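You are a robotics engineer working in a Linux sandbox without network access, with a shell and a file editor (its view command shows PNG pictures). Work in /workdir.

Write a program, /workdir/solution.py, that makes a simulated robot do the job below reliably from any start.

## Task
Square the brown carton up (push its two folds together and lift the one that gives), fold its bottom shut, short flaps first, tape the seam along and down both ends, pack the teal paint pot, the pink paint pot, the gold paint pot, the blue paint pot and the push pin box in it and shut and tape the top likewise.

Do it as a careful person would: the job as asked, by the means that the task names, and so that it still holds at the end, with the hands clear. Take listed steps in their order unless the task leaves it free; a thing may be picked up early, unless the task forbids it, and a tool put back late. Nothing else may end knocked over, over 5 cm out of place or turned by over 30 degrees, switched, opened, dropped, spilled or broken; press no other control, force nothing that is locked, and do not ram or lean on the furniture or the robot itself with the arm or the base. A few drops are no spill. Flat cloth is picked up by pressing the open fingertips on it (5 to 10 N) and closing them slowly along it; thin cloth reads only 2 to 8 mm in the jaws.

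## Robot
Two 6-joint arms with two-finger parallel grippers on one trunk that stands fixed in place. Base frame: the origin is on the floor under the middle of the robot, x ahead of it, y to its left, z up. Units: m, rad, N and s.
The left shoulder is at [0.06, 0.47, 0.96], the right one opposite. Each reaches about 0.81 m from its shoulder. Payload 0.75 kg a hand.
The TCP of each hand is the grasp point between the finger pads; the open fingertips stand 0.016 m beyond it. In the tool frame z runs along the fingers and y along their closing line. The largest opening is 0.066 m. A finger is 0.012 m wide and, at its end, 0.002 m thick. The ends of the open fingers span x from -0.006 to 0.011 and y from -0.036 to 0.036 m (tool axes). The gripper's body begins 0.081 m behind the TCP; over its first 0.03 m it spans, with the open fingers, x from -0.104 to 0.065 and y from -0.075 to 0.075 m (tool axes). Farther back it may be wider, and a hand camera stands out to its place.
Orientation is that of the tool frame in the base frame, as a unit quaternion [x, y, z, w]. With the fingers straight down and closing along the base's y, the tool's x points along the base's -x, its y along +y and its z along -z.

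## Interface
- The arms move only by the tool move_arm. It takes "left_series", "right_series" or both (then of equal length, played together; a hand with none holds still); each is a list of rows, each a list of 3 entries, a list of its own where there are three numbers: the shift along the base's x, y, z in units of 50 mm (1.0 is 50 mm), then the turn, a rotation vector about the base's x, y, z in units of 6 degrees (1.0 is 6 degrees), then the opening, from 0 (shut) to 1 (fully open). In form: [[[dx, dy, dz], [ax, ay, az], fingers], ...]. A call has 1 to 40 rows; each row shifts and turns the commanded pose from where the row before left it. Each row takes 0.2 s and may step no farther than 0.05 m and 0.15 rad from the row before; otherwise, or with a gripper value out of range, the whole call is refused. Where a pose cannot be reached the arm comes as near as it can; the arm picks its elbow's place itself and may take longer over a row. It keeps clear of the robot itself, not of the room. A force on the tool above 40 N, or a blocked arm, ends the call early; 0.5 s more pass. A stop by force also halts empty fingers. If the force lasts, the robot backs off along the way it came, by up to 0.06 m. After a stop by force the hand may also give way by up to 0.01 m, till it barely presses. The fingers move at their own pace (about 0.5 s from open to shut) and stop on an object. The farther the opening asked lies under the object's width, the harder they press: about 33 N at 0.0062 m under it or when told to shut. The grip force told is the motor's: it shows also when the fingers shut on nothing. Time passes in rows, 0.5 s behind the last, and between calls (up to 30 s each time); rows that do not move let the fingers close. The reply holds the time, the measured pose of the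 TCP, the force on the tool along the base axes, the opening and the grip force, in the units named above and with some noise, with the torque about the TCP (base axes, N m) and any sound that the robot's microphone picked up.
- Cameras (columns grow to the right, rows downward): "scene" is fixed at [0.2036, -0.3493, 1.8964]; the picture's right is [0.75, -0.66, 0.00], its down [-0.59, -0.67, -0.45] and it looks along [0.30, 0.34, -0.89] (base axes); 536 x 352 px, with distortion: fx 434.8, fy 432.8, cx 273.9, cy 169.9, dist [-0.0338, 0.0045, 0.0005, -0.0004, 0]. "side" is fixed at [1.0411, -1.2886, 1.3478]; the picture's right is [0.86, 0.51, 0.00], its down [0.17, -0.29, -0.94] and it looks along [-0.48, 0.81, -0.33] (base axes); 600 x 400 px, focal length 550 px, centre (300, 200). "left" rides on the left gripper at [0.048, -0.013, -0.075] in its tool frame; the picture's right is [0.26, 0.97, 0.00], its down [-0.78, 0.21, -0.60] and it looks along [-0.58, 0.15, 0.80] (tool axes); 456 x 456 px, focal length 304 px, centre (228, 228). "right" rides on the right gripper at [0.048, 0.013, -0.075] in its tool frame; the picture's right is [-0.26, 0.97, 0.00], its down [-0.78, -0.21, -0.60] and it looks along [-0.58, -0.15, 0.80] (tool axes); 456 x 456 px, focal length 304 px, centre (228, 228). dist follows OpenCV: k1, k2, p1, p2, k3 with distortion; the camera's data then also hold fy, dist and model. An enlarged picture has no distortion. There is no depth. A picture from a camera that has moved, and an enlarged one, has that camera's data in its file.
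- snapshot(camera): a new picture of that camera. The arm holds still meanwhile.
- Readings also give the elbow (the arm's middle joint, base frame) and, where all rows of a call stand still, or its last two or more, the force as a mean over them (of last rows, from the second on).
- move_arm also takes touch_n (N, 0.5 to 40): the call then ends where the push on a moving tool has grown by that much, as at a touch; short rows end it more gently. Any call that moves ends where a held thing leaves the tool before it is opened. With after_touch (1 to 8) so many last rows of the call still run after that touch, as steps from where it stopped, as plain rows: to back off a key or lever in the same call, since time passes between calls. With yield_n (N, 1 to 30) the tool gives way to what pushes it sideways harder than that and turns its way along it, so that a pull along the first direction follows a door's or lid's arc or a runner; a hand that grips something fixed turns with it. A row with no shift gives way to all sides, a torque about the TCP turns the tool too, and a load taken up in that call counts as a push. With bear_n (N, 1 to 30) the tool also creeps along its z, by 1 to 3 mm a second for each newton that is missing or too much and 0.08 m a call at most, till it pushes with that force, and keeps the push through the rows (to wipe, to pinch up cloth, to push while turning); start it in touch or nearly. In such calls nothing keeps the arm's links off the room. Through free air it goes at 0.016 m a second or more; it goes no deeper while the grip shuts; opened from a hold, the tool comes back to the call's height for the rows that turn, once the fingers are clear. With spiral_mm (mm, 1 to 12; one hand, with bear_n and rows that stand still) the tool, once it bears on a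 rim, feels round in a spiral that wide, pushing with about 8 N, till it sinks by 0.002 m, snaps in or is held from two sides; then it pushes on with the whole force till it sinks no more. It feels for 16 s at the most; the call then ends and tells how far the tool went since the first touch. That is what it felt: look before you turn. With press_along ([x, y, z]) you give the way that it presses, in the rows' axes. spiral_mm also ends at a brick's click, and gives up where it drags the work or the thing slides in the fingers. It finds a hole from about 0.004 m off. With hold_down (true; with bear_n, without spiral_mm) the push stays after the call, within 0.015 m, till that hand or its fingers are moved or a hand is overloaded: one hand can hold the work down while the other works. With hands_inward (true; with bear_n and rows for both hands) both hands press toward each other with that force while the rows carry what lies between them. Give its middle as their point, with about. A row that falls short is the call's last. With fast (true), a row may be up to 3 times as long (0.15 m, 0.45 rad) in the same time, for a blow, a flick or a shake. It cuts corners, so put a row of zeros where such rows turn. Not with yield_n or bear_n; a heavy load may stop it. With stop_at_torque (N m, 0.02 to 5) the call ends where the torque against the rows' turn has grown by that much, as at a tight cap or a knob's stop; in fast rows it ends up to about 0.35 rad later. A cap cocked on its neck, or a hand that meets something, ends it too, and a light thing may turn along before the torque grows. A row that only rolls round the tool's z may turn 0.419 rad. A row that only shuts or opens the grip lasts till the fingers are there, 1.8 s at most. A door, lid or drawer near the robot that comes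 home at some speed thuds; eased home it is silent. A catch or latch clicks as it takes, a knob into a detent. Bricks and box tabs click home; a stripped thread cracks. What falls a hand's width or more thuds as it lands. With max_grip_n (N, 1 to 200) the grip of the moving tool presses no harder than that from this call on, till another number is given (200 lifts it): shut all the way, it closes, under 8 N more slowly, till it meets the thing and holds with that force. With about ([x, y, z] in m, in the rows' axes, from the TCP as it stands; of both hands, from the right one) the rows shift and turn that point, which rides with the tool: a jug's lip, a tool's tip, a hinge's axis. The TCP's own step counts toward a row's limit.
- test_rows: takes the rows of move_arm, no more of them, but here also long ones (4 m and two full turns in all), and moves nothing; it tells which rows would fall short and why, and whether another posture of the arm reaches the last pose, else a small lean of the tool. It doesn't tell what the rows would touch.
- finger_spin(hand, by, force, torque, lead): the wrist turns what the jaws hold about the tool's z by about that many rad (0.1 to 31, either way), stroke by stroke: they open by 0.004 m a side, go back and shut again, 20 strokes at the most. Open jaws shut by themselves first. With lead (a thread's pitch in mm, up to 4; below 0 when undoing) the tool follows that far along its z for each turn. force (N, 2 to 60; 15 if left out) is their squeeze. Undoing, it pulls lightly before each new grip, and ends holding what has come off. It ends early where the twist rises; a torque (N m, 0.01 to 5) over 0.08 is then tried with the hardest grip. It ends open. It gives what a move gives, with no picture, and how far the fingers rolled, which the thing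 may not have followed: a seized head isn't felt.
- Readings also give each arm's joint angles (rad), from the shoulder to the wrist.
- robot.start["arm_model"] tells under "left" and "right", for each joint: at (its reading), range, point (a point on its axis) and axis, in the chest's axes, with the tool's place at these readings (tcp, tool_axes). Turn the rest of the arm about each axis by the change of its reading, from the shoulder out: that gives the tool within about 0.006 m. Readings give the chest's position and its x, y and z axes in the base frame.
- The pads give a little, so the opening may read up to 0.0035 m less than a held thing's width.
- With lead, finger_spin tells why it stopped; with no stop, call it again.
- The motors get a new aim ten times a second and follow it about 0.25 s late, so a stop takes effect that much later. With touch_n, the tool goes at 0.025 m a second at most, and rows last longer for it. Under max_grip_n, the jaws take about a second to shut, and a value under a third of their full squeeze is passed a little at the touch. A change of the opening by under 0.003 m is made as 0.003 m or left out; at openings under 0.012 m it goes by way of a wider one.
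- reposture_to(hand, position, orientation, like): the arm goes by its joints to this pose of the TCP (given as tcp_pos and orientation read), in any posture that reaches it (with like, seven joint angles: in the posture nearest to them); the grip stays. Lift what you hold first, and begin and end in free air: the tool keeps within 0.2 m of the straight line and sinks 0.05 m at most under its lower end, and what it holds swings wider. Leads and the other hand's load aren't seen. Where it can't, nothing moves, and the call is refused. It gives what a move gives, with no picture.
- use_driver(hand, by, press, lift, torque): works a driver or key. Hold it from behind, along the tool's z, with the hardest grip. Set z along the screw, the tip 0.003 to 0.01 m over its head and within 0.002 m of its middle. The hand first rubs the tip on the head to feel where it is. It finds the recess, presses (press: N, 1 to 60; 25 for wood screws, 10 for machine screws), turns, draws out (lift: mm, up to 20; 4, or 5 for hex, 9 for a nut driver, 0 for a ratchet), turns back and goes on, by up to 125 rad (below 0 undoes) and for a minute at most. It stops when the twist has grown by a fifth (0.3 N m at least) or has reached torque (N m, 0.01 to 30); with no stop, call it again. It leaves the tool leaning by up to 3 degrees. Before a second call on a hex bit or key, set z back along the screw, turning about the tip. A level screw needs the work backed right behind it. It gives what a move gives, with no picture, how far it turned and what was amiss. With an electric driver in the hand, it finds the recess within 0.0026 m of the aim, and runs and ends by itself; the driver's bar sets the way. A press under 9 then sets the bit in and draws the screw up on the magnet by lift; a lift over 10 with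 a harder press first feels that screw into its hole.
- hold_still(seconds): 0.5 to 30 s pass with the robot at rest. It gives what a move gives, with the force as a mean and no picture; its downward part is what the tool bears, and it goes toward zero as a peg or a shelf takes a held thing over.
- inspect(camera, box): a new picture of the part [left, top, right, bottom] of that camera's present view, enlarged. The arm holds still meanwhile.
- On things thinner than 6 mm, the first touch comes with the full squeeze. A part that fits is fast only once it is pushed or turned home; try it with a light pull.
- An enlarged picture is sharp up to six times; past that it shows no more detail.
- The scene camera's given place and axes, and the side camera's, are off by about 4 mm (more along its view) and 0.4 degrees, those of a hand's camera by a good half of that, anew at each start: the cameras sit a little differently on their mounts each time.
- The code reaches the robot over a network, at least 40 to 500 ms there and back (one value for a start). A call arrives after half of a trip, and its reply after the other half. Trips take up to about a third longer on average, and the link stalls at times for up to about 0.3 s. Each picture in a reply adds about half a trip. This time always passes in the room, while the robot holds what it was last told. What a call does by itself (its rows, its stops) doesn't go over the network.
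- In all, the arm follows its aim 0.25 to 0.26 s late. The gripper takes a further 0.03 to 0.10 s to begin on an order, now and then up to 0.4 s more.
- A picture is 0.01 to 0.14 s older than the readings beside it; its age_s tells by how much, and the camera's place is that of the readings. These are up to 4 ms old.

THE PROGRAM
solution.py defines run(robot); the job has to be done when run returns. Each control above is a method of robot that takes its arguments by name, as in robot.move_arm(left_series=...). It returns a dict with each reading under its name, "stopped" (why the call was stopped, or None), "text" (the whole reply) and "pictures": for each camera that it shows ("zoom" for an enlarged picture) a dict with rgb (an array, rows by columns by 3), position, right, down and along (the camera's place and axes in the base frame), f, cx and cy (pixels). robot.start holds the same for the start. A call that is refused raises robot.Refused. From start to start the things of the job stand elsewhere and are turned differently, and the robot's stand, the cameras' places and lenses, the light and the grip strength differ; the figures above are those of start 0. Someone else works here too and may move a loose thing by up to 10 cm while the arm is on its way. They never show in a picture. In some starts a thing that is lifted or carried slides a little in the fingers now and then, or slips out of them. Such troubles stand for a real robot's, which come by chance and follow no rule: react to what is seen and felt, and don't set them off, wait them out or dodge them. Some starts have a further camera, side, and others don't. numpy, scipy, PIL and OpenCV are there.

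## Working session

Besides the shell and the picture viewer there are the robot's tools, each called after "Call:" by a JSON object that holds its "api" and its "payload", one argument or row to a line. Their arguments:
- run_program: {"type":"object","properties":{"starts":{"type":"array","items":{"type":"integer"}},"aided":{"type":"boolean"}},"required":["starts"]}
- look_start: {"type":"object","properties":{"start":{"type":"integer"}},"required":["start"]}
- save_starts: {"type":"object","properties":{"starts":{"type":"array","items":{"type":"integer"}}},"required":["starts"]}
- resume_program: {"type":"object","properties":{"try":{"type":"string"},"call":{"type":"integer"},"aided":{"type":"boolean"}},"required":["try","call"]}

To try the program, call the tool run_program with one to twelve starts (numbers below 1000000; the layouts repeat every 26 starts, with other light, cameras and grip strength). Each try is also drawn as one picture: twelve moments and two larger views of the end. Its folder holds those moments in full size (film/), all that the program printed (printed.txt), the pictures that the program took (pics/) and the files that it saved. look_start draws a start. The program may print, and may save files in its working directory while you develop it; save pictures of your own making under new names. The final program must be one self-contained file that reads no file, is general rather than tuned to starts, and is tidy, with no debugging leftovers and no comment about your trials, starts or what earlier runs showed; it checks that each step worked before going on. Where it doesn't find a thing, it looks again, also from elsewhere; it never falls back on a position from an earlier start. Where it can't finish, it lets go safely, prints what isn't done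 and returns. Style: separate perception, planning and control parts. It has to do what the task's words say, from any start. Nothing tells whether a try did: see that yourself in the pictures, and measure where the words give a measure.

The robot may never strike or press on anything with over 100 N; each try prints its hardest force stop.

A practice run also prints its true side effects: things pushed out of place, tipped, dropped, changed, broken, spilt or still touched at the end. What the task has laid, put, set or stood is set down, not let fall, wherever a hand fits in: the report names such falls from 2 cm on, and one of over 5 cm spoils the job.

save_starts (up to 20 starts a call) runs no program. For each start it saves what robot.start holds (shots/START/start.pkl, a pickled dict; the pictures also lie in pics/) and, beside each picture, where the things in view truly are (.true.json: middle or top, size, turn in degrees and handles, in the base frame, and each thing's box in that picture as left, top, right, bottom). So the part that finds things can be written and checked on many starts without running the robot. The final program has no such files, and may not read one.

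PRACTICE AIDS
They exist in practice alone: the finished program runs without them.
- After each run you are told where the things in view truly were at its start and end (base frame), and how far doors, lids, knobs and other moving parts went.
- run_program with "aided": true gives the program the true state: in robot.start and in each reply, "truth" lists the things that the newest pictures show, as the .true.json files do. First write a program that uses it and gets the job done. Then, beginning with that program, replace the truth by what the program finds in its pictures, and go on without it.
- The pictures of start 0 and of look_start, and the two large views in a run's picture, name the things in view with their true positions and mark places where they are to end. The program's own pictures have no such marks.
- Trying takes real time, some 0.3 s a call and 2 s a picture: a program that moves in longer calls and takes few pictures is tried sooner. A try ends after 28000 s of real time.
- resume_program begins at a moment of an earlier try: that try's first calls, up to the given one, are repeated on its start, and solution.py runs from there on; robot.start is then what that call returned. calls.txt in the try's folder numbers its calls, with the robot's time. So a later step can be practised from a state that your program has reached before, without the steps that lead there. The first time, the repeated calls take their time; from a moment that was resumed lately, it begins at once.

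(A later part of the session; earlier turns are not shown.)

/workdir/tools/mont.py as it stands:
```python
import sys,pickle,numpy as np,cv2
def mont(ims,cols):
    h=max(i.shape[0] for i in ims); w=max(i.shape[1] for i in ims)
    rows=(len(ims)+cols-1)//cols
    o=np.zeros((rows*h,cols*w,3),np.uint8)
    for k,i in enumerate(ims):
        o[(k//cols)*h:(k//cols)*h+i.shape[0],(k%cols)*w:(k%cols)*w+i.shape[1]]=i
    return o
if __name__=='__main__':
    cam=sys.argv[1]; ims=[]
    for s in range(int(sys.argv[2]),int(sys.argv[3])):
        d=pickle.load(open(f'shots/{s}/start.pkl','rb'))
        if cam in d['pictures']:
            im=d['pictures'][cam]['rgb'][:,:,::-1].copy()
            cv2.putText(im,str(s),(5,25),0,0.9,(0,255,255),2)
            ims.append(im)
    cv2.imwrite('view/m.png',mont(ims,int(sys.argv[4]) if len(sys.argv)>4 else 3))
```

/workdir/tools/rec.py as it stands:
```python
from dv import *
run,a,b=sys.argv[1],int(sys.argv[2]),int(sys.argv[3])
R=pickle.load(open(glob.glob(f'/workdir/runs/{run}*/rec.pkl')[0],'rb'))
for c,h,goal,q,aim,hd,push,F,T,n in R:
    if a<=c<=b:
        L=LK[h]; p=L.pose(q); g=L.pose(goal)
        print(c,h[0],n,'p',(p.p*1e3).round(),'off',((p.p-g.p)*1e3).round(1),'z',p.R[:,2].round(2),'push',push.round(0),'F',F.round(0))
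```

```bash
cd /workdir && python3 tools/rec.py 163_start162 558 572 | cut -c1-220; cat runs/163_start162/printed.txt | head; cat src/i_items.py; sed -n 263,353p src/j_job.py
```

```text
559 l 1 p [572. 380. 843.] off [-0.  -1.7 -2.5] z [ 0.41  0.19 -0.89] push [0. 0. 0.] F [ 8. -3. -3.]
560 l 1 p [572. 381. 847.] off [ 0.3 -0.5  1. ] z [ 0.41  0.19 -0.89] push [0. 0. 0.] F [ 6. -2. -4.]
561 l 4 p [589. 390. 812.] off [1.9 0.  2.5] z [ 0.41  0.19 -0.89] push [0. 0. 0.] F [-6.  1.  2.]
563 l 5 p [602. 399. 782.] off [1.3 0.8 3.7] z [ 0.42  0.19 -0.89] push [0. 0. 0.] F [-7.  2.  4.]
564 l 1 p [602. 398. 778.] off [1.3 0.4 0.3] z [ 0.42  0.19 -0.89] push [0. 0. 0.] F [ 1. -0.  2.]
565 l 2 p [600. 399. 776.] off [-0.2  0.6 -1.9] z [ 0.41  0.19 -0.89] push [0. 0. 0.] F [-1.  0.  2.]
566 l 4 p [600. 400. 834.] off [-0.1  1.2 -4.8] z [ 0.41  0.19 -0.89] push [0. 0. 0.] F [-0. -0. -6.]
567 l 19 p [556. 221. 929.] off [174.9 184.5 -47.5] z [ 0.48 -0.08 -0.87] push [0. 0. 0.] F [ 2. -0.  0.]
570 l 4 p [556. 221. 929.] off [-0.2  0.2  0.1] z [ 0.48 -0.08 -0.87] push [0. 0. 0.] F [-2.  2.  0.]
570 r 4 p [ 300. -619. 1051.] off [0. 0. 0.] z [ 0.   -0.02 -1.  ] push [0. 0. 0.] F [ 0. -0. -1.]
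571 l 2 p [557. 221. 930.] off [0.7 0.5 0.6] z [ 0.48 -0.08 -0.87] push [0. 0. 0.] F [ 0. -0. -0.]
572 l 4 p [532. 222. 972.] off [-1.2 -1.3 -1.4] z [ 0.48 -0.08 -0.87] push [0. 0. 0.] F [ 8. -4. -0.]


# ======================================================================================
# Control: handling the pots and the pin box
# ======================================================================================

ITEM_GRIP = 25


class Handler(Worker):
    """Takes, carries and sets down the things that are to be packed."""

    def persist(self, what, done, attempt, tries=3):
        """Makes attempts at a step until it is done."""
        for _ in range(tries):
            if done():
                return
            with self.recovering(what):
                attempt()
        if not done():
            raise Trouble(f"{what} did not work")

    @contextlib.contextmanager
    def recovering(self, what):
        """After a mishap in a step, the hands are cleared and the carton is looked over."""
        try:
            yield
        except Trouble as trouble:
            print(f"trouble with {what}: {trouble}")
            try:
                self.back_off()
            except Trouble:
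                self.back_off()
            self.take_stock()

    def back_off(self):
        """Sets down what is held, lets go of all else and takes the hands away."""
        self.rig.press({arm: NO_PUSH for arm in self.arms})
        lost = [arm.held for arm in self.arms if arm.held and not fits_in(arm.held, arm.width)]
        for arm in self.arms:
            if arm.held in lost:
                arm.unload()
            if not arm.held:
                self.rig.grip({arm: min(arm.width + 0.012, FULL_OPENING)})
                with contextlib.suppress(Trouble):
                    self.rig.follow({arm: [backed(arm.target, 0.05)]})
        for arm in self.arms:
            if arm.held:
                with contextlib.suppress(Trouble):
                    self.rig.shift(arm, UP * 0.04)
                self.put_back(arm)
        self.park()
        for name in lost:
            self.look_again(name)

    def arm_for(self, name):
        return self.left if self.world[name].pose.p[1] > -0.03 else self.right

    def take(self, arm, name, grip):
        """Goes from above a thing to the pose `grip` and shuts the fingers on it."""
        thing = self.world[name]
        self.rig.follow({arm: [backed(grip, 0.035)]}, 0.012)
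        self.glimpse(name, arm)
        if not self.world[name].is_near(thing.pose, 0.006, 0.25):
            raise Trouble(f"the {name} has been moved")
        self.rig.follow({arm: [grip]}, 0.008)
        if arm.missing(grip.R[:, 2])[0] > 0.011:
            raise Trouble(f"a finger has landed on the {name}")
        self.rig.settle(arm)
        self.rig.grip({arm: 0}, ITEM_GRIP)
        hold = arm.pose.inverse() @ self.world[name].pose
        arm.take_up(name, hold.shifted(-EY * hold.p[1]))
        arm.check_hold()

    def look_at_load(self, arm):
        """Measures how a thing lies in a hand."""
        arm.check_hold()
        thing = Thing(arm.held, arm.pose @ arm.hold)
        thing, fit = measure([self.rig.hand_view(arm)], thing, [], thing.slips_in(arm.pose, 0.005, 0.1))
        if fit.share > 0.5:
            arm.take_up(arm.held, arm.pose.inverse() @ thing.pose)

    def release(self, arm, opening, height):
        """Opens the fingers, and notes that what they held now stands at a height."""
        arm.check_hold()
        pose = arm.pose @ arm.hold
        self.world.put(Thing(arm.held, Pose.on_level(*pose.p[:2], height, pose.yaw)))
        self.rig.grip({arm: opening})
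        arm.unload()

    def spots_for(self, arm, name, view, keep_clear):
        """Free spots for a thing, nearest to its last place on the table first."""
        thing = self.world[name]
        spots = free_spots(thing, arm.hand, self.around(name)[2:], keep_clear)
        return spots[bare_table(view, spots) | (np.linalg.norm(spots - thing.pose.p, axis=1) < 0.06)]

    def put_back(self, arm):
        """Sets what a hand holds down on the table."""
        spots = self.spots_for(arm, arm.held, self.rig.scene_view(), WORK_SPACE)
        above, down, clear = self.plan(arm, setting_ways(spots[:12], arm.hold), FULL_OPENING, ["table"], rolls=AS_GIVEN)
        self.travel(arm, above)
        self.rig.follow({arm: [down]}, 0.008, pushes={arm: -UP * 1.5})
        self.release(arm, FULL_OPENING, self.world.table)
        self.rig.follow({arm: [clear]}, pushes={arm: NO_PUSH})

    def shift_item(self, name, keep_clear):
        """Carries a thing, just clear of the table, to the nearest free spot outside some boxes."""
        arm, view = self.arm_for(name), self.rig.scene_view()

        def plan():
            thing, others, spots = self.world[name], self.around(name)[2:], self.spots_for(arm, name, view, keep_clear)
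            room = self.room(arm, FULL_OPENING, ["table"], [name])
            for short, lean in itertools.product((0, 0.005, 0.009), np.radians((0, 12, 24, 36, 44, 48, 52))):
                down = best_way(room.carrying(NO_LOAD), grasp_ways(thing, lean, short), arm.goal)
                if down:
                    load = filling(thing.changed(down[-1].inverse() @ thing.pose).boxes())
                    away = best_way(room.carrying(load), shifting_ways(thing, down[-1], spots, others), arm.goal, rolls=AS_GIVEN)
                    if away:
                        return {arm: down + away}
            raise NoWay(f"the {name} cannot be moved")

        grip, lifted, over, end, clear = self.approach(name, plan, FULL_OPENING)[arm]
        self.take(arm, name, grip)
        self.rig.follow({arm: [lifted, over, end]})
        self.release(arm, FULL_OPENING, self.world.table)
        self.rig.follow({arm: [clear]})
        self.look_again(name, arm)

    def bring_nearer(self, name):
        """Shifts a thing that is hard to get at or, failing that, those that stand before it."""
        try:
            self.shift_item(name, WORK_SPACE + self.world[name].boxes())
        except NoWay:
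            self.clear_space(WORK_SPACE + [cuboid((-0.25, -0.06, 0), (-0.07, 0.06, 0.1), frame=Pose(self.world[name].pose.p))])

    def clear_space(self, keep_clear):
        """Sets aside all things that stand on the table within some boxes."""
        def outside(name):
            return name in self.world.packed or Boxes(keep_clear).distance(self.world[name].pose.p + UP * 0.02).min() > 0.03

        self.park()
        self.look_round()
        for name in sorted(ITEMS, key=lambda name: -abs(self.world[name].pose.p[1])):
            self.persist(f"setting the {name} aside", lambda: outside(name), lambda: self.shift_item(name, keep_clear), 4)
            ways = self.fold_long_flaps() if max(angles.values()) < COVERING else {}
            for arm in sorted(set(self.arms) - set(ways), key=angles.get, reverse=True):
                ways[arm] = self.press_shut(arm)
            self.let_spring(ways, dict.fromkeys(LONG_WALLS, np.pi / 2))

        self.clear_space(WORK_SPACE)
        self.persist("folding the short flaps", lambda: min(self.upper_flaps(SHORT_WALLS)) > rad(64)
                     or max(self.upper_flaps(LONG_WALLS)) > COVERING, short_flaps)
        self.persist("folding the long flaps", lambda: min(self.upper_flaps(LONG_WALLS)) > FOLDED, long_flaps)

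    def turn_over(self):
        """Rolls the carton over in the air and sets it down on its bottom."""
        def paths():
            for skew, sense in itertools.product(np.radians((6, 12, 0, 18)), (1, -1)):
                yield overturned(self.carton.slid(0, 0, skew), self.world.table, sense)

        def roll_over():
            self.bring_to(WORK_PLACE, 0.05)
            self.clamp(LONG_SIDES, paths)

        self.clear_space(WORK_SPACE)
        self.persist("turning the carton over", lambda: self.carton.upper_end == TOP, roll_over)

    # Packing

    def packing_room(self, arm, opening, *touching):
        return self.room(arm, opening, ("table",) + touching, BOTTOM_FLAPS)

    def packing_grips(self, arm, name):
        """The leans and rolls of the tool with which a thing goes into the carton easily, best first."""
        thing, options = self.world[name], []
        for lean, roll in itertools.product(np.radians((14, 20) if name == PINS else (26, 32)), EITHER_ROLL):
            hold = (grasp(thing, lean, thing.pose.yaw + np.pi / 2) @ roll).inverse() @ thing.pose
            room = self.packing_room(arm, RELEASE_OPENING, name).carrying(filling(thing.changed(hold).boxes()))
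            options += [(score, lean, roll)
                        for score, _ in ranked_ways(room, packing_ways(self.carton, name, hold), None, 0.002, AS_GIVEN, 1)]
        if not options:
            raise Trouble(f"there is no room for the {name}")
        return [option[1:] for option in sorted(options, key=lambda option: -option[0])]

    def put_in(self, name):
        arm = self.arm_for(name)
        self.park(self.rig.other(arm))
        grips = self.packing_grips(arm, name)

        def pick():
            for lean, roll in grips:
                with contextlib.suppress(NoWay):
                    return {arm: self.plan(arm, grasp_ways(self.world[name], lean), FULL_OPENING, ["table"], [name], rolls=(roll,))}
            raise NoWay(f"the {name} cannot be taken as it has to be")

        def lower():
            return {arm: self.plan(arm, packing_ways(self.carton, name, arm.hold), RELEASE_OPENING, ["table"], BOTTOM_FLAPS,
                                   least=0.001, rolls=AS_GIVEN)}

        try:
            grip, = self.approach(name, pick, FULL_OPENING)[arm]
        except NoWay:
            return self.bring_nearer(name)
        self.take(arm, name, grip)
        self.rig.follow({arm: [grip.shifted(UP * 0.06)]})
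        arm.check_hold()
        self.travel(arm, lower()[arm][0])
        self.look_at_load(arm)
        down, = self.approach(CARTON, lower, 0, flaps={(wall, TOP): 0.04 for wall in WALLS})[arm]
        above = arm.target
        try:
            self.rig.follow({arm: [above.moved(above.gap_to(down) * 0.7)]})
            self.rig.settle(arm)
            self.rig.follow({arm: [down]}, 0.008, pushes={arm: -UP * 1.5})
            if arm.pose.p[2] - down.p[2] > 0.012:
                raise Trouble(f"the {name} does not reach the carton's floor")
            self.release(arm, RELEASE_OPENING, self.carton.floor.p[2])
        finally:
            self.rig.follow({arm: [above]}, pushes={arm: NO_PUSH})
        self.look_inside(arm, name)

    def nudge(self, name):
        pot = self.world[name]
        arm = self.left if pot.pose.p[1] < self.carton.pose.p[1] else self.right
        self.park(self.rig.other(arm))
        start, end, above = self.approach(CARTON, lambda: {arm: self.plan(
            arm, nudging_ways(self.carton, self.world[name]), 0, ["table", name], BOTTOM_FLAPS, least=0)}, 0)[arm]
        try:
            self.rig.follow({arm: [start]})
            self.rig.settle(arm)
            self.rig.grip({arm: FULL_OPENING})
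            self.rig.follow({arm: [end]}, 0.005, pushes={arm: unit(end.p - start.p)})
        finally:
            arm.opening = 0.04
            self.rig.follow({arm: [start, above]}, pushes={arm: NO_PUSH})
```

```bash
cd /workdir && cat src/c_vision.py src/d_finding.py
```

```text
# ======================================================================================
# Perception: pictures, and fitting models to their edges
# ======================================================================================

TABLE_RGB = vec(0.505, 0.563, 0.636)
DARK = 0.13                         # darker pixels tell nothing
COLOURS = {  # hue, how far it may stray, least and most saturation, least brightness
    "card": (33, 14, 0.24, 0.85, 0.10), "tape": (29, 12, 0.53, 1.0, 0.15), "red": (2, 12, 0.40, 1.0, 0.18),
    "hub": (3, 12, 0.42, 1.0, 0.18), "teal": (183, 16, 0.45, 1.0, 0.25), "pink": (330, 20, 0.33, 1.0, 0.30),
    "gold": (47, 13, 0.50, 1.0, 0.35), "blue": (214, 14, 0.47, 1.0, 0.25), "purple": (275, 38, 0.14, 1.0, 0.12),
    "table": (213, 25, 0.11, 0.42, 0.15), "print": (35, 30, 0.0, 0.9, 0.15), "paper": (0, 200, -1, 0.11, 0.3)}


def likeness(rgb, colour):
    """How much pixels (RGB, 0 to 1) look like a named colour, from 0 to 1."""
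    hue, stray, palest, deepest, darkest = COLOURS[colour]
    hsv = cv2.cvtColor(np.float32(rgb).reshape(-1, 1, 3), cv2.COLOR_RGB2HSV).reshape(rgb.shape)
    off = np.abs((hsv[..., 0] - hue + 180) % 360 - 180)
    margins = ((stray - off) / 6, (hsv[..., 1] - palest) / 0.08, (deepest - hsv[..., 1]) / 0.08 + (deepest == 1),
               (hsv[..., 2] - darkest) / 0.05)
    like = np.clip(np.minimum.reduce(margins) + 0.5, 0, 1)
    return np.maximum(like, likeness(rgb, "paper")) if colour == "print" else like


class View:
    """A picture with its camera (x right, y down, z ahead), and the balls of the robot that hide parts of it.

    `wobble` tells how far the camera may be turned from the pose that is given.
    """

    def __init__(self, picture, pose, hiding=(np.zeros((0, 3)), np.zeros(0)), gain=1.0, wobble=0.0):
        self.rgb = cv2.GaussianBlur(np.float32(picture["rgb"] / 255 * gain), (0, 0), 0.8)
        self.pose, self.hiding, self.wobble = pose, hiding, wobble
        self.focal, self.centre = picture["f"], vec(picture["cx"], picture["cy"]) - 0.5
        self.size = vec(*self.rgb.shape[1::-1])

    def project(self, points, pose=None):
        """Pixel places and depths."""
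        local = (pose or self.pose).inverse()(points)
        return self.centre + self.focal * local[..., :2] / np.maximum(local[..., 2:], 1e-4), local[..., 2]

    def rays(self, pixels, pose=None):
        flat = (np.asarray(pixels, float) - self.centre) / self.focal
        return np.concatenate([flat, np.ones_like(flat[..., :1])], -1) @ (pose or self.pose).R.T

    def colours_at(self, pixels):
        grid = np.float32(pixels).reshape(-1, pixels.shape[-2], 2)
        return cv2.remap(self.rgb, grid, None, cv2.INTER_LINEAR).reshape(pixels.shape[:-1] + (3,))

    def shows(self, points, pose=None, border=3):
        """Which points lie in the picture and are not hidden by the robot."""
        pixels, depth = self.project(points, pose)
        seen = (depth > 0.02) & np.all((pixels > border) & (pixels < self.size - 1 - border), -1)
        way, balls = self.rays(pixels) * depth[..., None], self.hiding[0] - self.pose.p
        length = np.linalg.norm(way, axis=-1, keepdims=True)
        along = (way / length) @ balls.T
        aside = (balls ** 2).sum(-1) - along ** 2
        return seen & ~np.any((along > 0) & (along < length) & (aside < self.hiding[1] ** 2), -1)


def prism_edges(corners):
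    """The edges of a prism of half height 1 over a polygon: their ends and the normals of the faces beside them."""
    following = np.roll(corners, -1, 0)
    sides = np.c_[following[:, 1] - corners[:, 1], corners[:, 0] - following[:, 0], np.zeros(len(corners))]
    edges = []
    for a, b, side, before in zip(corners, following, sides, np.roll(sides, 1, 0)):
        edges += [((*a, z), (*b, z), side, UP * z) for z in (-1, 1)] + [((*a, -1), (*a, 1), side, before)]
    return np.array(edges, float).transpose(1, 0, 2)


CUBOID_EDGES = prism_edges(np.array([(1, 1), (-1, 1), (-1, -1), (1, -1)]))
DRUM_EDGES = prism_edges(np.array([(math.cos(a), math.sin(a)) for a in np.arange(32) * np.pi / 16]))


class Outline:
    """Points on the visible outlines of coloured boxes, each with the way out of its box in the picture.

    An `inner` point has its own colour on both sides; a `thin` one lies on card that is seen edge-on and may not show.
    """

    def __init__(self, view, camera, boxes, spacing=9.0):
        found = [self.of_box(view, camera, box, spacing) + (i,) for i, box in enumerate(boxes.list) if box.colour]
        local, along = (np.vstack([f[k] for f in found]) for k in (0, 1))
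        index = np.concatenate([np.full(len(f[0]), f[2]) for f in found])
        points = np.einsum("nij,nj->ni", boxes.R[index], local) + boxes.p[index]
        outward = np.cross(along, points - camera.p)
        outward *= np.sign(np.einsum("ni,ni->n", outward, points - boxes.p[index]))[:, None]
        normal = (outward @ camera.R)[:, :2]
        normal /= np.linalg.norm(normal, axis=1, keepdims=True) + 1e-12
        pixels, depth = view.project(points, camera)
        hidden = boxes.pierced(camera.p, points)
        hidden[np.arange(len(index)), index] = np.inf
        keep = view.shows(points, camera) & ((1 - hidden.min(1)) * depth < 0.001)
        beyond, within = (boxes.pierced(camera.p, camera.p + view.rays(pixels + by * normal, camera) * depth[:, None])
                          for by in (2.5, -3))
        behind, step = beyond.argmin(1), (beyond.min(1) - 1) * depth
        colours = np.array([box.colour or "" for box in boxes.list])
        inner = np.isfinite(step) & (colours[behind] == colours[index])
        faces = np.einsum("bij,bj->bi", boxes.R, np.eye(3)[boxes.half.argmin(1)])
        flush = np.abs(np.einsum("ni,ni->n", faces[behind], faces[index])) > 0.9
        keep &= ~(inner & flush & (step < 0.012))
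        keep &= view.colours_at(pixels + 3 * normal).max(-1) > DARK
        self.thin = ((colours[index] == "card") & (np.isinf(within.min(1)) | (colours[within.argmin(1)] != "card")))[keep]
        self.local, self.index, self.normal, self.inner = local[keep], index[keep], normal[keep], inner[keep]
        self.pixels, self.depth, self.colour = pixels[keep], depth[keep], colours[index[keep]]

    @staticmethod
    def of_box(view, camera, box, spacing):
        a, b, one, other = DRUM_EDGES if box.drum else CUBOID_EDGES
        eye = box.pose.inverse()(camera.p) / box.half
        rim = (((eye - a) * one).sum(1) > 0) != (((eye - a) * other).sum(1) > 0)
        a, b = a[rim] * box.half, b[rim] * box.half
        step = max(spacing * np.linalg.norm(box.pose.p - camera.p) / view.focal, 0.003)
        counts = np.maximum(np.round(np.linalg.norm(b - a, axis=1) / step).astype(int), int(box.drum))
        edge = np.repeat(np.arange(len(a)), counts)
        share = (np.arange(len(edge)) - np.repeat(np.cumsum(counts) - counts, counts) + 0.5) / counts[edge]
        return a[edge] + (b - a)[edge] * share[:, None], (b - a)[edge] @ box.pose.R.T

    def points(self, boxes):
        return np.einsum("nij,nj->ni", boxes.R[self.index], self.local) + boxes.p[self.index]

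    def search(self, view, reach):
        """The likeliest edge within `reach` pixels of each point: how far outward it lies, and how clear it is."""
        offsets = np.arange(-math.ceil(reach.max()) - 4, math.ceil(reach.max()) + 5)
        along = self.normal[:, ::-1] * (-1, 1)
        line = self.pixels[:, None] + offsets[:, None] * self.normal[:, None]
        profile = sum(view.colours_at(line + k * along[:, None]) for k in (-2, 0, 2)) / 3
        like = np.zeros(profile.shape[:2])
        for colour in set(self.colour):
            like[self.colour == colour] = likeness(profile[self.colour == colour], colour)
        change = np.linalg.norm(profile[:, 2:] - profile[:, :-2], axis=-1)[:, 2:-2]
        inside, outside = like[:, :-6], like[:, 6:]
        brightness = profile.max(-1)
        fits = np.where(self.inner[:, None], inside * outside, inside * (1 - outside) * (brightness[:, 6:] > DARK))
        clear = fits * np.minimum(change / (0.25 * brightness[:, 3:-3] + 0.02), 1 + change)
        offsets = offsets[3:-3]
        inside_picture = np.all((line[:, 3:-3] > 3) & (line[:, 3:-3] < view.size - 4), -1)
        peak = (change[:, 1:-1] >= change[:, :-2]) & (change[:, 1:-1] > change[:, 2:]) & inside_picture[:, 1:-1]
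        near = np.exp(-(offsets[1:-1] / reach[:, None]) ** 2) * (np.abs(offsets[1:-1]) <= reach[:, None])
        score = peak * clear[:, 1:-1] * near
        rows, best = np.arange(len(score)), score.argmax(1) + 1
        low, top, high = (change[rows, best + k] for k in (-1, 0, 1))
        shift = np.clip(0.5 * (high - low) / (2 * top - low - high + 1e-9), -0.5, 0.5)
        return offsets[best] + shift, np.minimum(clear[rows, best], 1) * (score.max(1) > 0.05)


class Fit:
    """The numbers of a model that make its outline lie on the edges in some views.

    `model(x)` gives the boxes and the pose of each view's camera; `spread` tells how far each number may be off.
    """

    def __init__(self, views, model, guess, spread, rounds=7):
        guess, spread = np.array(guess, float), np.array(spread, float)
        self.x, doubt = guess.copy(), np.diag(spread ** 2)
        for _ in range(rounds):
            slopes, offsets, clear, widths, grain, inner, thin = self.measure(views, model, spread, doubt)
            step = np.zeros(len(guess))
            for narrowing in (1.0, 0.6, 0.35, 0.2, 0.12, 0.0):
                scale = np.maximum(widths * narrowing, 0.8 * grain)
                weight = clear * np.where(inner, 0.3, 1) / (1 + ((offsets - slopes @ step) / scale) ** 2) ** 2 / scale ** 2
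                self.knowledge = slopes.T @ (slopes * weight[:, None]) / 6
                step = np.linalg.solve(self.knowledge + np.diag(spread ** -2.0),
                                       slopes.T @ (weight * offsets) / 6 + (guess - self.x) / spread ** 2)
            self.x += step
            self.doubt = np.linalg.inv(self.knowledge + np.diag(spread ** -2.0))
            doubt = doubt * 0.3 + self.doubt
        close = (np.abs(offsets - slopes @ step) < 2 * grain) & (clear > 0.15)
        counted = close | ~thin
        self.matched, self.seen = int(close.sum()), int(counted.sum())
        self.share = float((close & ~inner).sum() / max((counted & ~inner).sum(), 1))

    def merit(self, penalty=0.4):
        """How many points lie on edges, less a penalty for each that does not."""
        return self.matched - penalty * (self.seen - self.matched)

    def measure(self, views, model, spread, doubt):
        boxes, cameras = model(self.x)
        nudged = [model(self.x + nudge) for nudge in np.diag(spread * 1e-3)]
        columns = [(np.zeros((0, len(spread))), *np.zeros((4, 0)), *np.zeros((2, 0), bool))]
        for k, view in enumerate(views):
            outline = Outline(view, cameras[k], boxes)
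            if not len(outline.index):
                continue
            moved = np.array([view.project(outline.points(b), c[k])[0] - outline.pixels for b, c in nudged])
            slopes = np.einsum("pni,ni->np", moved, outline.normal) / (spread * 1e-3)
            grain = np.clip(0.001 * view.focal / outline.depth, 1, 8)
            widths = np.clip(np.sqrt(np.einsum("np,pq,nq->n", slopes, doubt, slopes)), 1.5 * grain, 35)
            columns.append((slopes, *outline.search(view, 2 * widths + 1), widths, grain, outline.inner, outline.thin))
        return (np.concatenate(column) for column in zip(*columns))


# ======================================================================================
# Perception: finding and measuring things
# ======================================================================================

def level_grid(low, high, z, cell):
    x, y = np.meshgrid(*(np.arange(a, b + cell / 2, cell) for a, b in zip(low, high)), indexing="ij")
    return np.stack([x, y, np.full_like(x, z)], -1)


def white_balance(view):
    """The gains that give the table top its true colour in a camera's pictures, if this one shows enough of it."""
    points = level_grid((0.3, -0.5), (0.7, 0.5), USUAL_TABLE, 0.01)
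    rgb = view.colours_at(view.project(points)[0])
    hue, saturation, brightness = np.moveaxis(cv2.cvtColor(rgb, cv2.COLOR_RGB2HSV), -1, 0)
    bluish = view.shows(points) & (np.abs(hue - 210) < 40) & (saturation > 0.04) & (saturation < 0.55) & (brightness > 0.25)
    return TABLE_RGB / np.median(rgb[bluish], 0) if bluish.sum() > 60 else None


def best_match(view, thing, middle, reach, angles):
    """The thing, slid to within reach (x, y) of a middle and turned by one of the angles, that best matches a picture.

    Also gives how well the poorest of its colours matches, from 0 to 1.
    """
    thing = thing.slid(*(middle - thing.pose.p[:2]), 0)
    boxes = Boxes(thing.boxes())
    z = np.mean([box.pose.p[2] + np.abs(box.pose.R[2]) @ box.half / 2 for box in boxes.list if box.colour])
    size = (np.linalg.norm(boxes.p - thing.pose.p, axis=1) + np.linalg.norm(boxes.half, axis=1)).max()
    cell = max(0.003, size / 45)
    edge = cell * math.ceil(size / cell + 6)
    patch, field = (level_grid(middle - half, middle + half, z, cell) for half in (edge, edge + reach))
    rgb = view.colours_at(view.project(field)[0])
    likes = {colour: likeness(rgb, colour) for colour in {box.colour for box in boxes.list} - {None}}
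    trials = []
    for angle in angles:
        boxes = Boxes(thing.slid(0, 0, angle).boxes())
        hits = boxes.pierced(view.pose.p, patch)
        anything = np.isfinite(hits.min(-1))
        matches = []
        for colour, like in likes.items():
            inside = anything & np.array([box.colour == colour for box in boxes.list])[hits.argmin(-1)]
            rim = (cv2.dilate(np.uint8(inside), np.ones((9, 9), np.uint8)) > 0) & ~anything
            stencil = np.float32(inside / max(inside.sum(), 1) - rim / max(rim.sum(), 1))
            matches.append(cv2.matchTemplate(like, stencil, cv2.TM_CCORR))
        total = sum(matches)
        at = np.unravel_index(total.argmax(), total.shape)
        trials.append((total[at], thing.slid(*(cell * vec(*at) - reach), angle), min(float(match[at]) for match in matches)))
    return max(trials, key=lambda trial: trial[0])[1:]


def locate(view, thing, middle, reach, angles):
    """Like best_match; the search is repeated close by, as a thing's look depends on its place."""
    thing, _ = best_match(view, thing, vec(*middle), vec(*reach), angles)
    thing, _ = best_match(view, thing, thing.pose.p[:2], vec(0.06, 0.06), vec(*angles) - angles[len(angles) // 2])
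    return best_match(view, thing, thing.pose.p[:2], vec(0.02, 0.02), (0, -0.04, 0.04)[:len(angles)])


def measure(views, thing, around, slips, corner=0.0, flaps=None):
    """Fits a thing to pictures. The last three tell how far its pose, its corner and some of its flaps may be off.

    Gives the thing and its Fit. The boxes `around` may hide parts of it.
    """
    flaps = flaps or {}
    plain = [Box(box.name, box.pose, box.half, None, box.drum) for box in around]
    parts = [np.ones(len(slips)), [corner] * (corner > 0), list(flaps.values())]
    parts += [[view.wobble] * 3 * (view.wobble > 0) for view in views]

    def varied(x):
        shares, bend, folds, *turns = np.split(x, np.cumsum([len(part) for part in parts])[:-1])
        pose = thing.pose.moved(shares @ slips)
        cameras = [view.pose.turned(by) if len(by) else view.pose for view, by in zip(views, turns)]
        if thing.name != CARTON:
            return thing.changed(pose), cameras
        return thing.changed(pose, thing.corner + bend.sum(),
                             {flap: thing.flaps[flap] + by for flap, by in zip(flaps, folds)}), cameras

    def model(x):
        moved, cameras = varied(x)
        return Boxes(moved.boxes() + plain), cameras

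    spread = np.concatenate(parts)
    fit = Fit(views, model, np.zeros(len(spread)), spread)
    return varied(fit.x)[0], fit


def best_fit(results):
    return max(results, key=lambda result: result[1].merit())


def measure_held(views, gun, tool, around):
    """Fits the gun in a hand to views from outside.

    It may have rolled, swivelled or rocked in the fingers, so the fit also starts from some such turns
    that put its parts on their colours.
    """
    doubts = np.array([gun.pose.R[:, 0] * 0.15, tool.R[:, 1] * 0.15, gun.pose.R[:, 2] * 0.05])
    shares = np.array(list(itertools.product(*(np.linspace(-2.3, 2.3, count) for count in (11, 21, 11)))))
    turns, scores = shares @ doubts, -0.004 * (shares ** 2).sum(1)
    for view, (colour, marks) in itertools.product(views, GUN_MARKS.items()):
        points = tool.p + (gun.pose(marks) - tool.p) @ Rotation.from_rotvec(-turns).as_matrix()
        scores += likeness(view.colours_at(view.project(points)[0]), colour).mean(1)

    def fitted(guess):
        return measure(views, guess, around, guess.slips_in(tool, 0.005, 0.08, 0.09))

    def merit(result):
        return result[1].merit() - 1.5 * (np.linalg.solve(doubts.T, gun.pose.gap_to(result[0].pose)[3:]) ** 2).sum()

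    results = [fitted(gun)]
    for _ in range(8):
        likeliest = turns[scores.argmax()]
        results.append(fitted(gun.changed(gun.pose.turned(likeliest, tool.p))))
        scores[np.linalg.norm(turns - likeliest, axis=1) < 0.12] = -np.inf
    for _ in range(2):
        results.append(fitted(max(results, key=merit)[0]))
    return max(results, key=merit)


def measure_pried(view, gun, tool, around, shares):
    """Fits the tipped gun to a view from above, which tells little of its height. It may be pried by one of some shares."""
    turns = np.vstack([PRYING / 4, np.diag([0.04, 0.07, 0.02])]) @ gun.pose.R.T
    slips = np.block([[np.eye(3) * 0.004, np.zeros((3, 3))], [np.cross(turns, gun.pose.p - tool.p), turns]])
    guesses = [gun.changed(gun.pose.turned(gun.pose.R @ PRYING * share, tool.p)) for share in shares]
    return best_fit(measure([view], guess, around, slips) for guess in guesses)


def bare_table(view, spots):
    """Which of some spots have table top all round them."""
    points = spots[:, None] + level_grid((-0.04, -0.04), (0.04, 0.04), 0, 0.01).reshape(-1, 3)
    like = likeness(view.colours_at(view.project(points)[0]), "table")
    return (like * view.shows(points)).mean(1) > 0.75


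def tape_shown(view, points, across):
    """Which of some points on the carton have tape on both sides: it is redder than the card farther out, or gleams."""
    row = points[:, None] + np.outer(np.add.outer((-0.01, 0.01, -0.045, 0.045), (-0.004, 0, 0.004)), across)
    rgb = view.colours_at(view.project(row)[0]).reshape(-1, 4, 3, 3).mean(2)
    redness, brightness = rgb[..., 0] - rgb[..., 1], rgb.max(-1)
    redder = redness[:, :2] > redness[:, 2:].mean(1, keepdims=True) * 1.25
    gleams = brightness[:, :2] > brightness[:, 2:].max(1, keepdims=True) * 1.15
    return view.shows(row).all(1) & (redder | gleams).all(1)


def calibrate(carton, table, scene, shots):
    """Fits the flat carton, the table's height and the errors of the scene camera and of both arms to pictures.

    Each shot is a hand's view with that hand, its joint readings and the camera's pose in the tool frame.
    """
    front = carton.wall_frame("front")

    def parts(x):
        return flat_carton(*x[:4]), x[3], x[4:10], {"left": Linkage("left", x[10:25]), "right": Linkage("right", x[25:40])}

    def model(x):
        flat, _, scene_error, linkages = parts(x)
        cameras = [linkages[hand].pose(q) @ mount.moved(linkages[hand].camera_error) for _, hand, q, mount in shots]
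        return Boxes(flat.boxes()), [scene.pose.moved(scene_error)] + cameras

    fit = Fit([scene] + [shot[0] for shot in shots], model, np.r_[front.p[:2], front.yaw, table, np.zeros(36)],
              np.r_[0.012, 0.012, 0.03, 0.01, [0.004] * 3, [0.007] * 3, Linkage.DOUBT, Linkage.DOUBT], rounds=11)
    return parts(fit.x), fit
```

```bash
cd /workdir && cat dev/harness.py | cut -c1-220; cat dev/t.py dev/all.py; cat tools/dv.py | cut -c1-200; ls tools
```

```text
# ---------------------------------------------------------------- development harness
import builtins, glob, io, pickle, time, traceback
np.set_printoptions(precision=3, suppress=True, linewidth=200)
CALLS = [0]; TRUE = {}; REC = []; JOB = [None]
def print(*a):
    with open('log.txt', 'a') as f: builtins.print(f'#{CALLS[0]}', *a, file=f)
def mm(v): return ' '.join(f'{x*1e3:.1f}' for x in np.ravel(v))
def m0(v): return ' '.join(f'{x*1e3:.0f}' for x in np.ravel(v))
def dg(v): return ' '.join(f'{math.degrees(x):.1f}' for x in np.ravel(v))
def angles():
    t = TRUE.get('brown carton inside', {})
    return 'TRUE ' + ' '.join(n.split()[2][0] + n.split()[3][0].upper() + f"={t['now']:.0f}" for n, t in sorted(TRUE.items()) if 'now' in t and t['fresh'] and abs(t['now']) > 1 and 'back wall' not in n)
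class Spy:
    def __init__(s, r): s._r = r; s.start = r.start; s.Refused = r.Refused
    def __getattr__(s, n):
        f = getattr(s._r, n)
        def g(**kw):
            CALLS[0] += 1; r = f(**kw)
            if 'truth' in r:
                for t in TRUE.values(): t['fresh'] = False
                TRUE.update({t['name']: {**t, 'fresh': True} for t in r['truth']})
            ex = [l for l in r['text'].split('\n') if l.startswith('heard')]
            if ex or r.get('stopped'): print('   ', *ex, r.get('stopped') or '')
            if n == 'move_arm' and JOB[0]:
                for a in JOB[0].arms:
                    if a.hand + '_series' in kw:
                        a.read(r); REC.append((CALLS[0], a.hand, a.goal, a.q, a.nominal.joints([a.aim])[0], a.heading, a.push, a.force, r[a.hand + '_wrist_torque'], len(kw[a.hand + '_series'])))
                        if VERBOSE[0]:
                            g = a.target.gap_to(a.pose)
                            print('     ', a.hand[0], 'p', ' '.join(f'{x*1e3:.0f}' for x in a.pose.p), '| off', mm(g[:3]), '|', dg(g[3:]), '| push', a.push.round(0), 'F', a.force.round(0), 'w', mm(a.width))
                if VERBOSE[0] > 1: print('     ', angles())
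            return r
        return g
VERBOSE = [0]
class P(pickle.Pickler):
    def persistent_id(s, o):
        if isinstance(o, Spy): return 'robot'
        if isinstance(o, type) and globals().get(o.__name__) is o: return o.__name__
class U(pickle.Unpickler):
    def persistent_load(s, i): return s.robot if i == 'robot' else globals()[i]
def checkpoint(job, tag):
    with open(f'cp_{tag}_{CALLS[0]}.pkl', 'wb') as f: P(f).dump((job, TRUE))
    print('== checkpoint', tag, '|', angles())
def restore(robot, run, tag):
    f = sorted(glob.glob(f'/workdir/runs/{run}*/cp_{tag}_*.pkl'))[0]
    u = U(open(f, 'rb')); u.robot = robot; job, t = u.load(); TRUE.update(t); CALLS[0] = int(f.split('_')[-1][:-4]); return job
TNAME = {GUN: 'red tape gun', CARTON: 'brown carton', LEAFLET: 'carton leaflet'}
def compare(thing):
    t = TRUE.get(TNAME.get(thing.name, thing.name))
    if thing.name == CARTON:
        fl = ' '.join(w[0] + 'TB'[e > 0] + f'={math.degrees(a):.0f}' for (w, e), a in sorted(thing.flaps.items()) if abs(a) > .02)
        f = thing.wall_frame('front')
        return f'EST corner {dg(thing.corner)} {fl} front {mm(f.p)} yaw {dg(f.yaw)} | {angles()} front {t and (t["centre"], t["yaw"], t["tilt"])}'
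    return f'EST {thing.name} {mm(thing.pose.p)} yaw {dg(thing.pose.yaw)} TRUE {t and (t["centre"], t["yaw"], t["tilt"], t["fresh"])}'
_measure = measure
def measure(views, thing, *a, **k):
    out, fit = _measure(views, thing, *a, **k)
    FITS.append(fit.matched)
    gunfit = {'measure_held', 'track_gun', 'fitted', 'measure_pried', 'best_fit'} & {sys._getframe(1).f_code.co_name, sys._getframe(2).f_code.co_name}
    if not QUIET[0] and not gunfit: print('   measure', f'share {fit.share:.2f} of {fit.seen}', compare(out))
    if DRAW[0] > 1:
        with open(f'm_{CALLS[0]:03d}_{thing.name[:4]}.pkl', 'wb') as f: P(f).dump((views, thing, a, k, TRUE))
    if DRAW[0] and not gunfit:
        for i, v in enumerate(views):
            im = np.clip(v.rgb[..., ::-1] * 300, 0, 255).astype('uint8').copy()
            o = Outline(v, v.pose, Boxes(out.boxes() + [Box(b.name, b.pose, b.half, None, b.drum) for b in a[0]]))
            if len(o.index):
                for p, inner, d, c in zip(o.pixels, o.inner, *o.search(v, np.full(len(o.index), 4.))):
                    cv2.circle(im, tuple(int(round(x * 8)) for x in p), 10, ((255, 128, 0) if inner else (0, 255, 0)) if abs(d) < 2 and c > .15 else (0, 0, 255), -1, cv2.LINE_AA, 3)
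            cv2.imwrite(f'fit_{CALLS[0]:03d}_{thing.name[:4]}{i}.png', im)
    return out, fit
DRAW = [1]
def side(job, point, radius, cam='side'):
    P0 = job.rig.pics.get(cam)
    if P0 is None: return
    v = View(P0, camera_pose(P0)); px, d = v.project(vec(*point)); k = radius * v.focal / d
    job.rig.robot.inspect(camera=cam, box=[int(x) for x in (*np.clip(px - k, 0, v.size - 20), *np.clip(px + k, 20, v.size))])
def run(robot):
    robot = Spy(robot); t0 = time.process_time()
    if RESUME:
        def clock(run, tag):
            f = sorted(glob.glob(f'/workdir/runs/{run}*/cp_{tag}_*.pkl'))[0]; n = f.split('_')[-1][:-4]
            return [float(l.split()[1]) for l in open(f.rsplit('/', 1)[0] + '/calls.txt') if l.split()[0] == n][0]
        job = restore(robot, *(RESUME if isinstance(RESUME, tuple) else min(RESUME, key=lambda r: abs(clock(*r) - robot.start['clock']))))
    else:
        job = Job(robot); job.rig.pics = {k: v for k, v in robot.start['pictures'].items() if k in ('side', 'scene')}
    JOB[0] = job
    try: trial(job)
    except Exception: print(traceback.format_exc())
    print('end, cpu', round(time.process_time() - t0, 1), angles()); pickle.dump(REC, open('rec.pkl', 'wb'))
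angles_ = angles
side_ = side
def gun_truth(G0):
    from scipy.optimize import least_squares
    t = TRUE['red tape gun']; c = vec(*t['centre']); hd = vec(*t['handles'][0]) - c
    def res(v):
        G = turn(v) @ G0
        return np.r_[(G @ [-.0931, -.0176, 0] - hd) / .0006, (math.degrees(math.acos(np.clip(G[2, 2], -1, 1))) - t['tilt']) / .4, wrap(math.atan2(G[1, 0], G[0, 0]) - rad(t['yaw'])) * math.hypot(G[0, 0], G[1, 0]) / .006, 
    return Pose(c, turn(least_squares(res, np.zeros(3)).x) @ G0)
def gun_true_(job, seam=None):
    if not TRUE.get('red tape gun', {}).get('fresh'): return ''
    est = job.right.pose @ job.right.hold; g = gun_truth(est.R); h = g.inverse() @ job.right.pose
    out = f'| hold {mm(h.p)} rot {dg(rotvec_of(h.R @ np.diag([1., -1, -1])))}'
    if seam:
        t = TRUE['brown carton']; yaw = rad(t['yaw']); c = vec(*t['centre']); f = Pose.on_level(*c + heading(yaw + np.pi / 2) * (HALF_WIDTH + BOARD / 2) + UP * (LONG_HINGE + BOARD / 2), yaw)
        if np.linalg.norm(f.p - seam.frame.p) > .05: f = Pose.on_level(*c - heading(yaw + np.pi / 2) * (HALF_WIDTH + BOARD / 2) + UP * (LONG_HINGE + BOARD / 2), yaw)
        out = f'| T {m0(f.inverse()(g(ROLLER)))} psi {math.degrees(math.atan2(-g.R[:, 0] @ seam.frame.R[:, 0], -g.R[2, 0])):.0f} C {m0(f.p[:2])} {t["yaw"]:.0f} sw {math.degrees(math.asin(g.R[:, 0] @ seam.frame.R[:, 1])):
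    else: out += f' EST {mm(job.right.hold.inverse().p)} rot {dg(rotvec_of(job.right.hold.inverse().R @ np.diag([1., -1, -1])))}'
    return out
def _wrap(cls, name, after=None, before=None):
    f = getattr(cls, name)
    def g(self, *a, **k):
        if before: before(self, *a, **k)
        r = f(self, *a, **k)
        if after: after(self, r, *a, **k)
        return r
    setattr(cls, name, g)
def _short(a): return ' '.join(x if isinstance(x, str) else x.hand if isinstance(x, Arm) else '' for x in a)
for _n in 'lay_straight open_out stand_up steer fold_pair fold_long_flaps press_shut clamp take_stock put_in nudge shift_item take_gun tape_stroke put_back back_off search'.split():
    _wrap(Job, _n, before=lambda s, *a, _n=_n, **k: print('>', _n, _short(a), '|', angles()))
_wrap(Job, 'look_at_tape', after=lambda s, r, arm: print('tape_holds', arm.hand, r))
_wrap(Job, 'take_gun', after=lambda s, r: print('gun taken', mm(s.right.width), gun_true_(s)))
_wrap(Job, 'look_at_gun', after=lambda s, r, *a: print('gun seen', r, gun_true_(s), 'fit', *HELD))
HELD = []; _mh = measure_held
def measure_held(*a):
    r = _mh(*a); HELD[:] = r[1].matched, r[1].seen; return r
def _tr(s, r, *a):
    if TRACK[0]: print('   track', dg(rotvec_of(s.gun_seen.inverse().R @ np.diag([1., -1, -1]))), m0(s.gun_seen.inverse().p), FITS[-5:])
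TRACK = [0]; FITS = []
_wrap(Job, 'watch_gun', after=lambda s, r, place, *a: place >= Seam.FLAT and print('gun seen', None, gun_true_(s), 'fit', max(FITS[-len(a[0]) if a else -1:])))
_wrap(Job, 'track_gun', after=_tr)
_wrap(Job, 'look_at_load', after=lambda s, r, arm: print('hold', mm(arm.hold.p), dg(rotvec_of(arm.hold.R)), mm(arm.width), TRUE.get(arm.held, {}).get('tilt')))
_wrap(Rig, 'drive', after=lambda s, r, *a: print('     drive', mm(r), [round(float(np.linalg.norm(a.push)), 1) for a in s.arms.values()], angles(), TRUE.get('brown carton', {}).get('centre'), TRUE.get('brown carton', {})
def _follow(s, r, ways, *a, **k):
    job = JOB[0]
    if s.right in ways and s.right.held == GUN and 'brown carton' in TRUE and True:
        seam = Seam(job.carton)
        if np.linalg.norm(s.right.pose(s.right.contact) - seam.frame.p) < .17:
            print('     tape', m0(seam.frame.inverse()(s.right.pose(s.right.contact))), m0(s.right.width), gun_true_(job, seam))
    elif len(ways) == 2 and np.any(s.left.push) and np.any(s.right.push) and sys._getframe(2).f_code.co_name in ("squeeze", "clamp"):
        t = TRUE.get('brown carton', {})
        print('     span', mm(np.linalg.norm(s.right.pose.p - s.left.pose.p) - np.linalg.norm(s.right.target.p - s.left.target.p)), angles(), t.get('centre'), t.get('tilt'))
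import sys
_ts = tape_shown
def tape_shown(view, points, across):
    r = _ts(view, points, across)
    row = points[:, None] + np.outer(np.add.outer((-0.01, 0.01, -0.045, 0.045), (-0.004, 0, 0.004)), across)
    rgb = view.colours_at(view.project(row)[0]).reshape(-1, 4, 3, 3).mean(2); red = rgb[..., 0] - rgb[..., 1]
    print('   redness', ' '.join(f'{x:.1f}' if ok else '-' for x, ok in zip(red[:, :2].min(1) / red[:, 2:].mean(1), view.shows(row).all(1))))
    with open(f'ts_{CALLS[0]}.pkl', 'wb') as f: P(f).dump((view, points, across))
    return r
_wrap(Rig, 'follow', after=_follow)
TAGS = 'surveyed square bottom btaped over packed top done tidy'.split()
def all_steps(job, first=0, last=9):
    for k, (what, step) in list(enumerate(job.steps()))[first:last]:
        t0 = time.process_time()
        try: step()
        except Trouble:
            print('FAILED', what, traceback.format_exc()); job.back_off(); return
        print('done:', what, 'cpu', round(time.process_time() - t0)); checkpoint(job, TAGS[k])
        if STOCK[0] and k: stock_test(job, k)
STOCK = [0]; QUIET = [0]
_take_stock = Job.take_stock
def take_stock(job):
    q = QUIET[0]; QUIET[0] = 1
    try: _take_stock(job)
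    finally: QUIET[0] = q
    print('stock', compare(job.carton))
Job.take_stock = take_stock
def stock_test(job, k):
    job.park(); keep = dict(job.world.things); c = job.carton; t0 = time.process_time()
    job.world.put(c.slid(.03, -.02, .1).changed(flaps={(w, c.upper_end): rad(58 if w == 'front' else 90 if k in (1, 2, 4, 5, 6) else 0) for w in WALLS}))
    print('STOCK TEST', compare(c))
    try: job.take_stock()
    except Trouble as e: print('stock FAILS', e)
    job.world.things = keep; print('stock cpu', round(time.process_time() - t0))
_drive = Rig.drive
def _drive2(s, *a):
    r = _drive(s, *a); job = JOB[0]
    if r > .009 and sys._getframe(1).f_code.co_name == 'push_flaps':
        print('LAG pictures', angles())
        for a_ in job.arms: s.hand_view(a_)
        s.scene_view(job.carton.pose.p, .12); side(job, job.carton.pose.p + UP * .07, .12)
        with open(f'lag_{CALLS[0]}.pkl', 'wb') as f: P(f).dump((job, TRUE))
    return r
Rig.drive = _drive2
RESUME=[('157_start132','btaped'),('157_start132','done')]
def trial(job):
    DRAW[0]=0; QUIET[0]=0; job.stiff=True
    job.bring_to(TURN_PLACE,.04)
    job.take_stock()
    print('TURNED', compare(job.carton))
    job.taped.discard(job.carton.upper_end)
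    job.tape()
    print('TAPED', compare(job.carton))
    if job.world.packed: job.tidy_up()
    else: job.turn_over()
RESUME=None
def trial(job):
    DRAW[0]=0; QUIET[0]=1
    all_steps(job)
"""helpers for offline work with the sources"""
import sys,pickle,json,glob,time,os
sys.path.insert(0,'/workdir/tools')
from mont import mont
for f in sorted(glob.glob('/workdir/src/*.py')): exec(compile(open(f).read(),f,'exec'))
np.set_printoptions(precision=3,suppress=True,linewidth=200)
campose=camera_pose
def truths(s):
    T={}
    for f in glob.glob(f'/workdir/shots/{s}/pics/*.true.json'):
        for t in json.load(open(f))['things']: T[t['name']]=t
    return T
def drawfit(view,cam,boxes,im=None,gain=1.2):
    im=np.clip(view.rgb[...,::-1]*255*gain,0,255).astype('uint8').copy() if im is None else im
    o=Outline(view,cam,boxes)
    if len(o.index):
        off,cl=o.search(view,np.full(len(o.index),4.))
        for p,i,d,c in zip(o.pixels,o.inner,off,cl):
            cv2.circle(im,tuple(int(round(v*8)) for v in p),10,((255,128,0) if i else (0,255,0)) if abs(d)<2 and c>.15 else (0,0,255),-1,cv2.LINE_AA,3)
    return im
def layout(s):
    D=pickle.load(open('/workdir/view/worlds.pkl','rb'))[s]; w=World()
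    for n,(x,y,a) in D.items():
        w.put(flat_carton(x,y,a,.74) if n==CARTON else Thing(n,Pose.on_level(x,y,.74+GUN_MIDDLE*(n==GUN),a)))
    return w
LAYOUTS=list(range(14))+[20]
LK={h:Linkage(h) for h in HANDS}
class U_(pickle.Unpickler):
    def persistent_load(s, i): return None if i=='robot' else globals()[i]
def load(run,pat): return U_(open(sorted(glob.glob(f'/workdir/runs/{run}*/{pat}'))[0],'rb')).load()
def show(views,thing,around,k=2,crop=True,cams=None):
    ims=[]
    for i,v in enumerate(views):
        im=cv2.resize(np.clip(v.rgb[...,::-1]*300,0,255).astype('uint8'),None,fx=k,fy=k,interpolation=cv2.INTER_CUBIC)
        o=Outline(v,cams[i] if cams else v.pose,Boxes(thing.boxes()+[Box(b.name,b.pose,b.half,None,b.drum) for b in around]))
        if len(o.index):
            for p,inn,d,c in zip(o.pixels,o.inner,*o.search(v,np.full(len(o.index),4.))):
                cv2.circle(im,tuple(int(round(((x+.5)*k-.5)*8)) for x in p),12,((255,128,0) if inn else (0,255,0)) if abs(d)<2 and c>.15 else (255,0,255) if inn else (0,0,255),-1,cv2.LINE_AA,3)
            if crop:
                lo=np.maximum(o.pixels.min(0)-30,0).astype(int)*k; hi=(o.pixels.max(0)+30).astype(int)*k; im=im[lo[1]:hi[1],lo[0]:hi[0]]
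        ims.append(im)
    return ims
class Past:
    """views of an earlier run, by call number"""
    def __init__(s,run,tag='surveyed'):
        s.d=sorted(glob.glob(f'/workdir/runs/{run}*'))[0]; s.job,s.T=load(run,f'cp_{tag}_*'); s.R=pickle.load(open(s.d+'/rec.pkl','rb'))
        calls=[l.split() for l in open(s.d+'/calls.txt')]; calls=[int(c[0]) for c in calls if c and c[-1] in('snapshot','inspect')]
        pics=sorted((f for f in glob.glob(s.d+'/pics/*.png') if not f.split('/')[-1].startswith('000')),key=lambda f:int(f.split('/')[-1].split('_')[0]))
        s.pics=dict(zip(calls[-len(pics):],pics)); s.log=open(s.d+'/log.txt').read().split('\n')
    def at(s,call,widths=(.066,.019)):
        for a,w in zip(s.job.arms,widths):
            r=[x for x in s.R if x[0]<=call and x[1]==a.hand]
            if r: a.q=r[-1][3]; a.goal=r[-1][2]
            a.width=w
    def view(s,call,widths=(.066,.019)):
        s.at(call,widths); f=s.pics[call]; p=json.load(open(f[:-4]+'.json')); p['rgb']=cv2.imread(f)[...,::-1]; cam=f[:-4].split('_')[-1]; rig=s.job.rig
        if cam=='zoom': return rig.view('scene',p,camera_pose(p).moved(rig.scene_error))
        a=rig.arms[cam]; return rig.view(cam,p,a.pose@a.mount.moved(a.linkage.camera_error))
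    def cam(s,call): return s.pics[call][:-4].split('_')[-1]
b.sh
cal1.py
cal2.py
cal3.py
cal4.py
cal5.py
cal6.py
checks.py
col1.py
crop1.py
dim1.py
dim2.py
dry.py
dry2.py
dry_extra.py
dv.py
ends.py
f.sh
find1.py
g5.py
g6.py
g7.py
gunfit.py
gunfit2.py
gunset.py
j1.py
l.sh
lat.py
lat2.py
lay2.py
layouts.py
leaf1.py
lt.sh
mkworlds.py
mont.py
near.sh
nearall.py
nearpics.py
nearset.py
nearz.py
p1.py
p2.py
pack1.py
pk1.py
r.sh
rec.py
rect.py
rf.py
runs_of.py
s.sh
search1.py
shear.py
stiff.py
stiff2.py
stock.py
sub.py
sz.py
t.sh
tl.sh
turn.py
turn2.py
turn3.py
turn4.py
turn5.py
turn6.py
unused.py
w.sh
why.py
z.py
```

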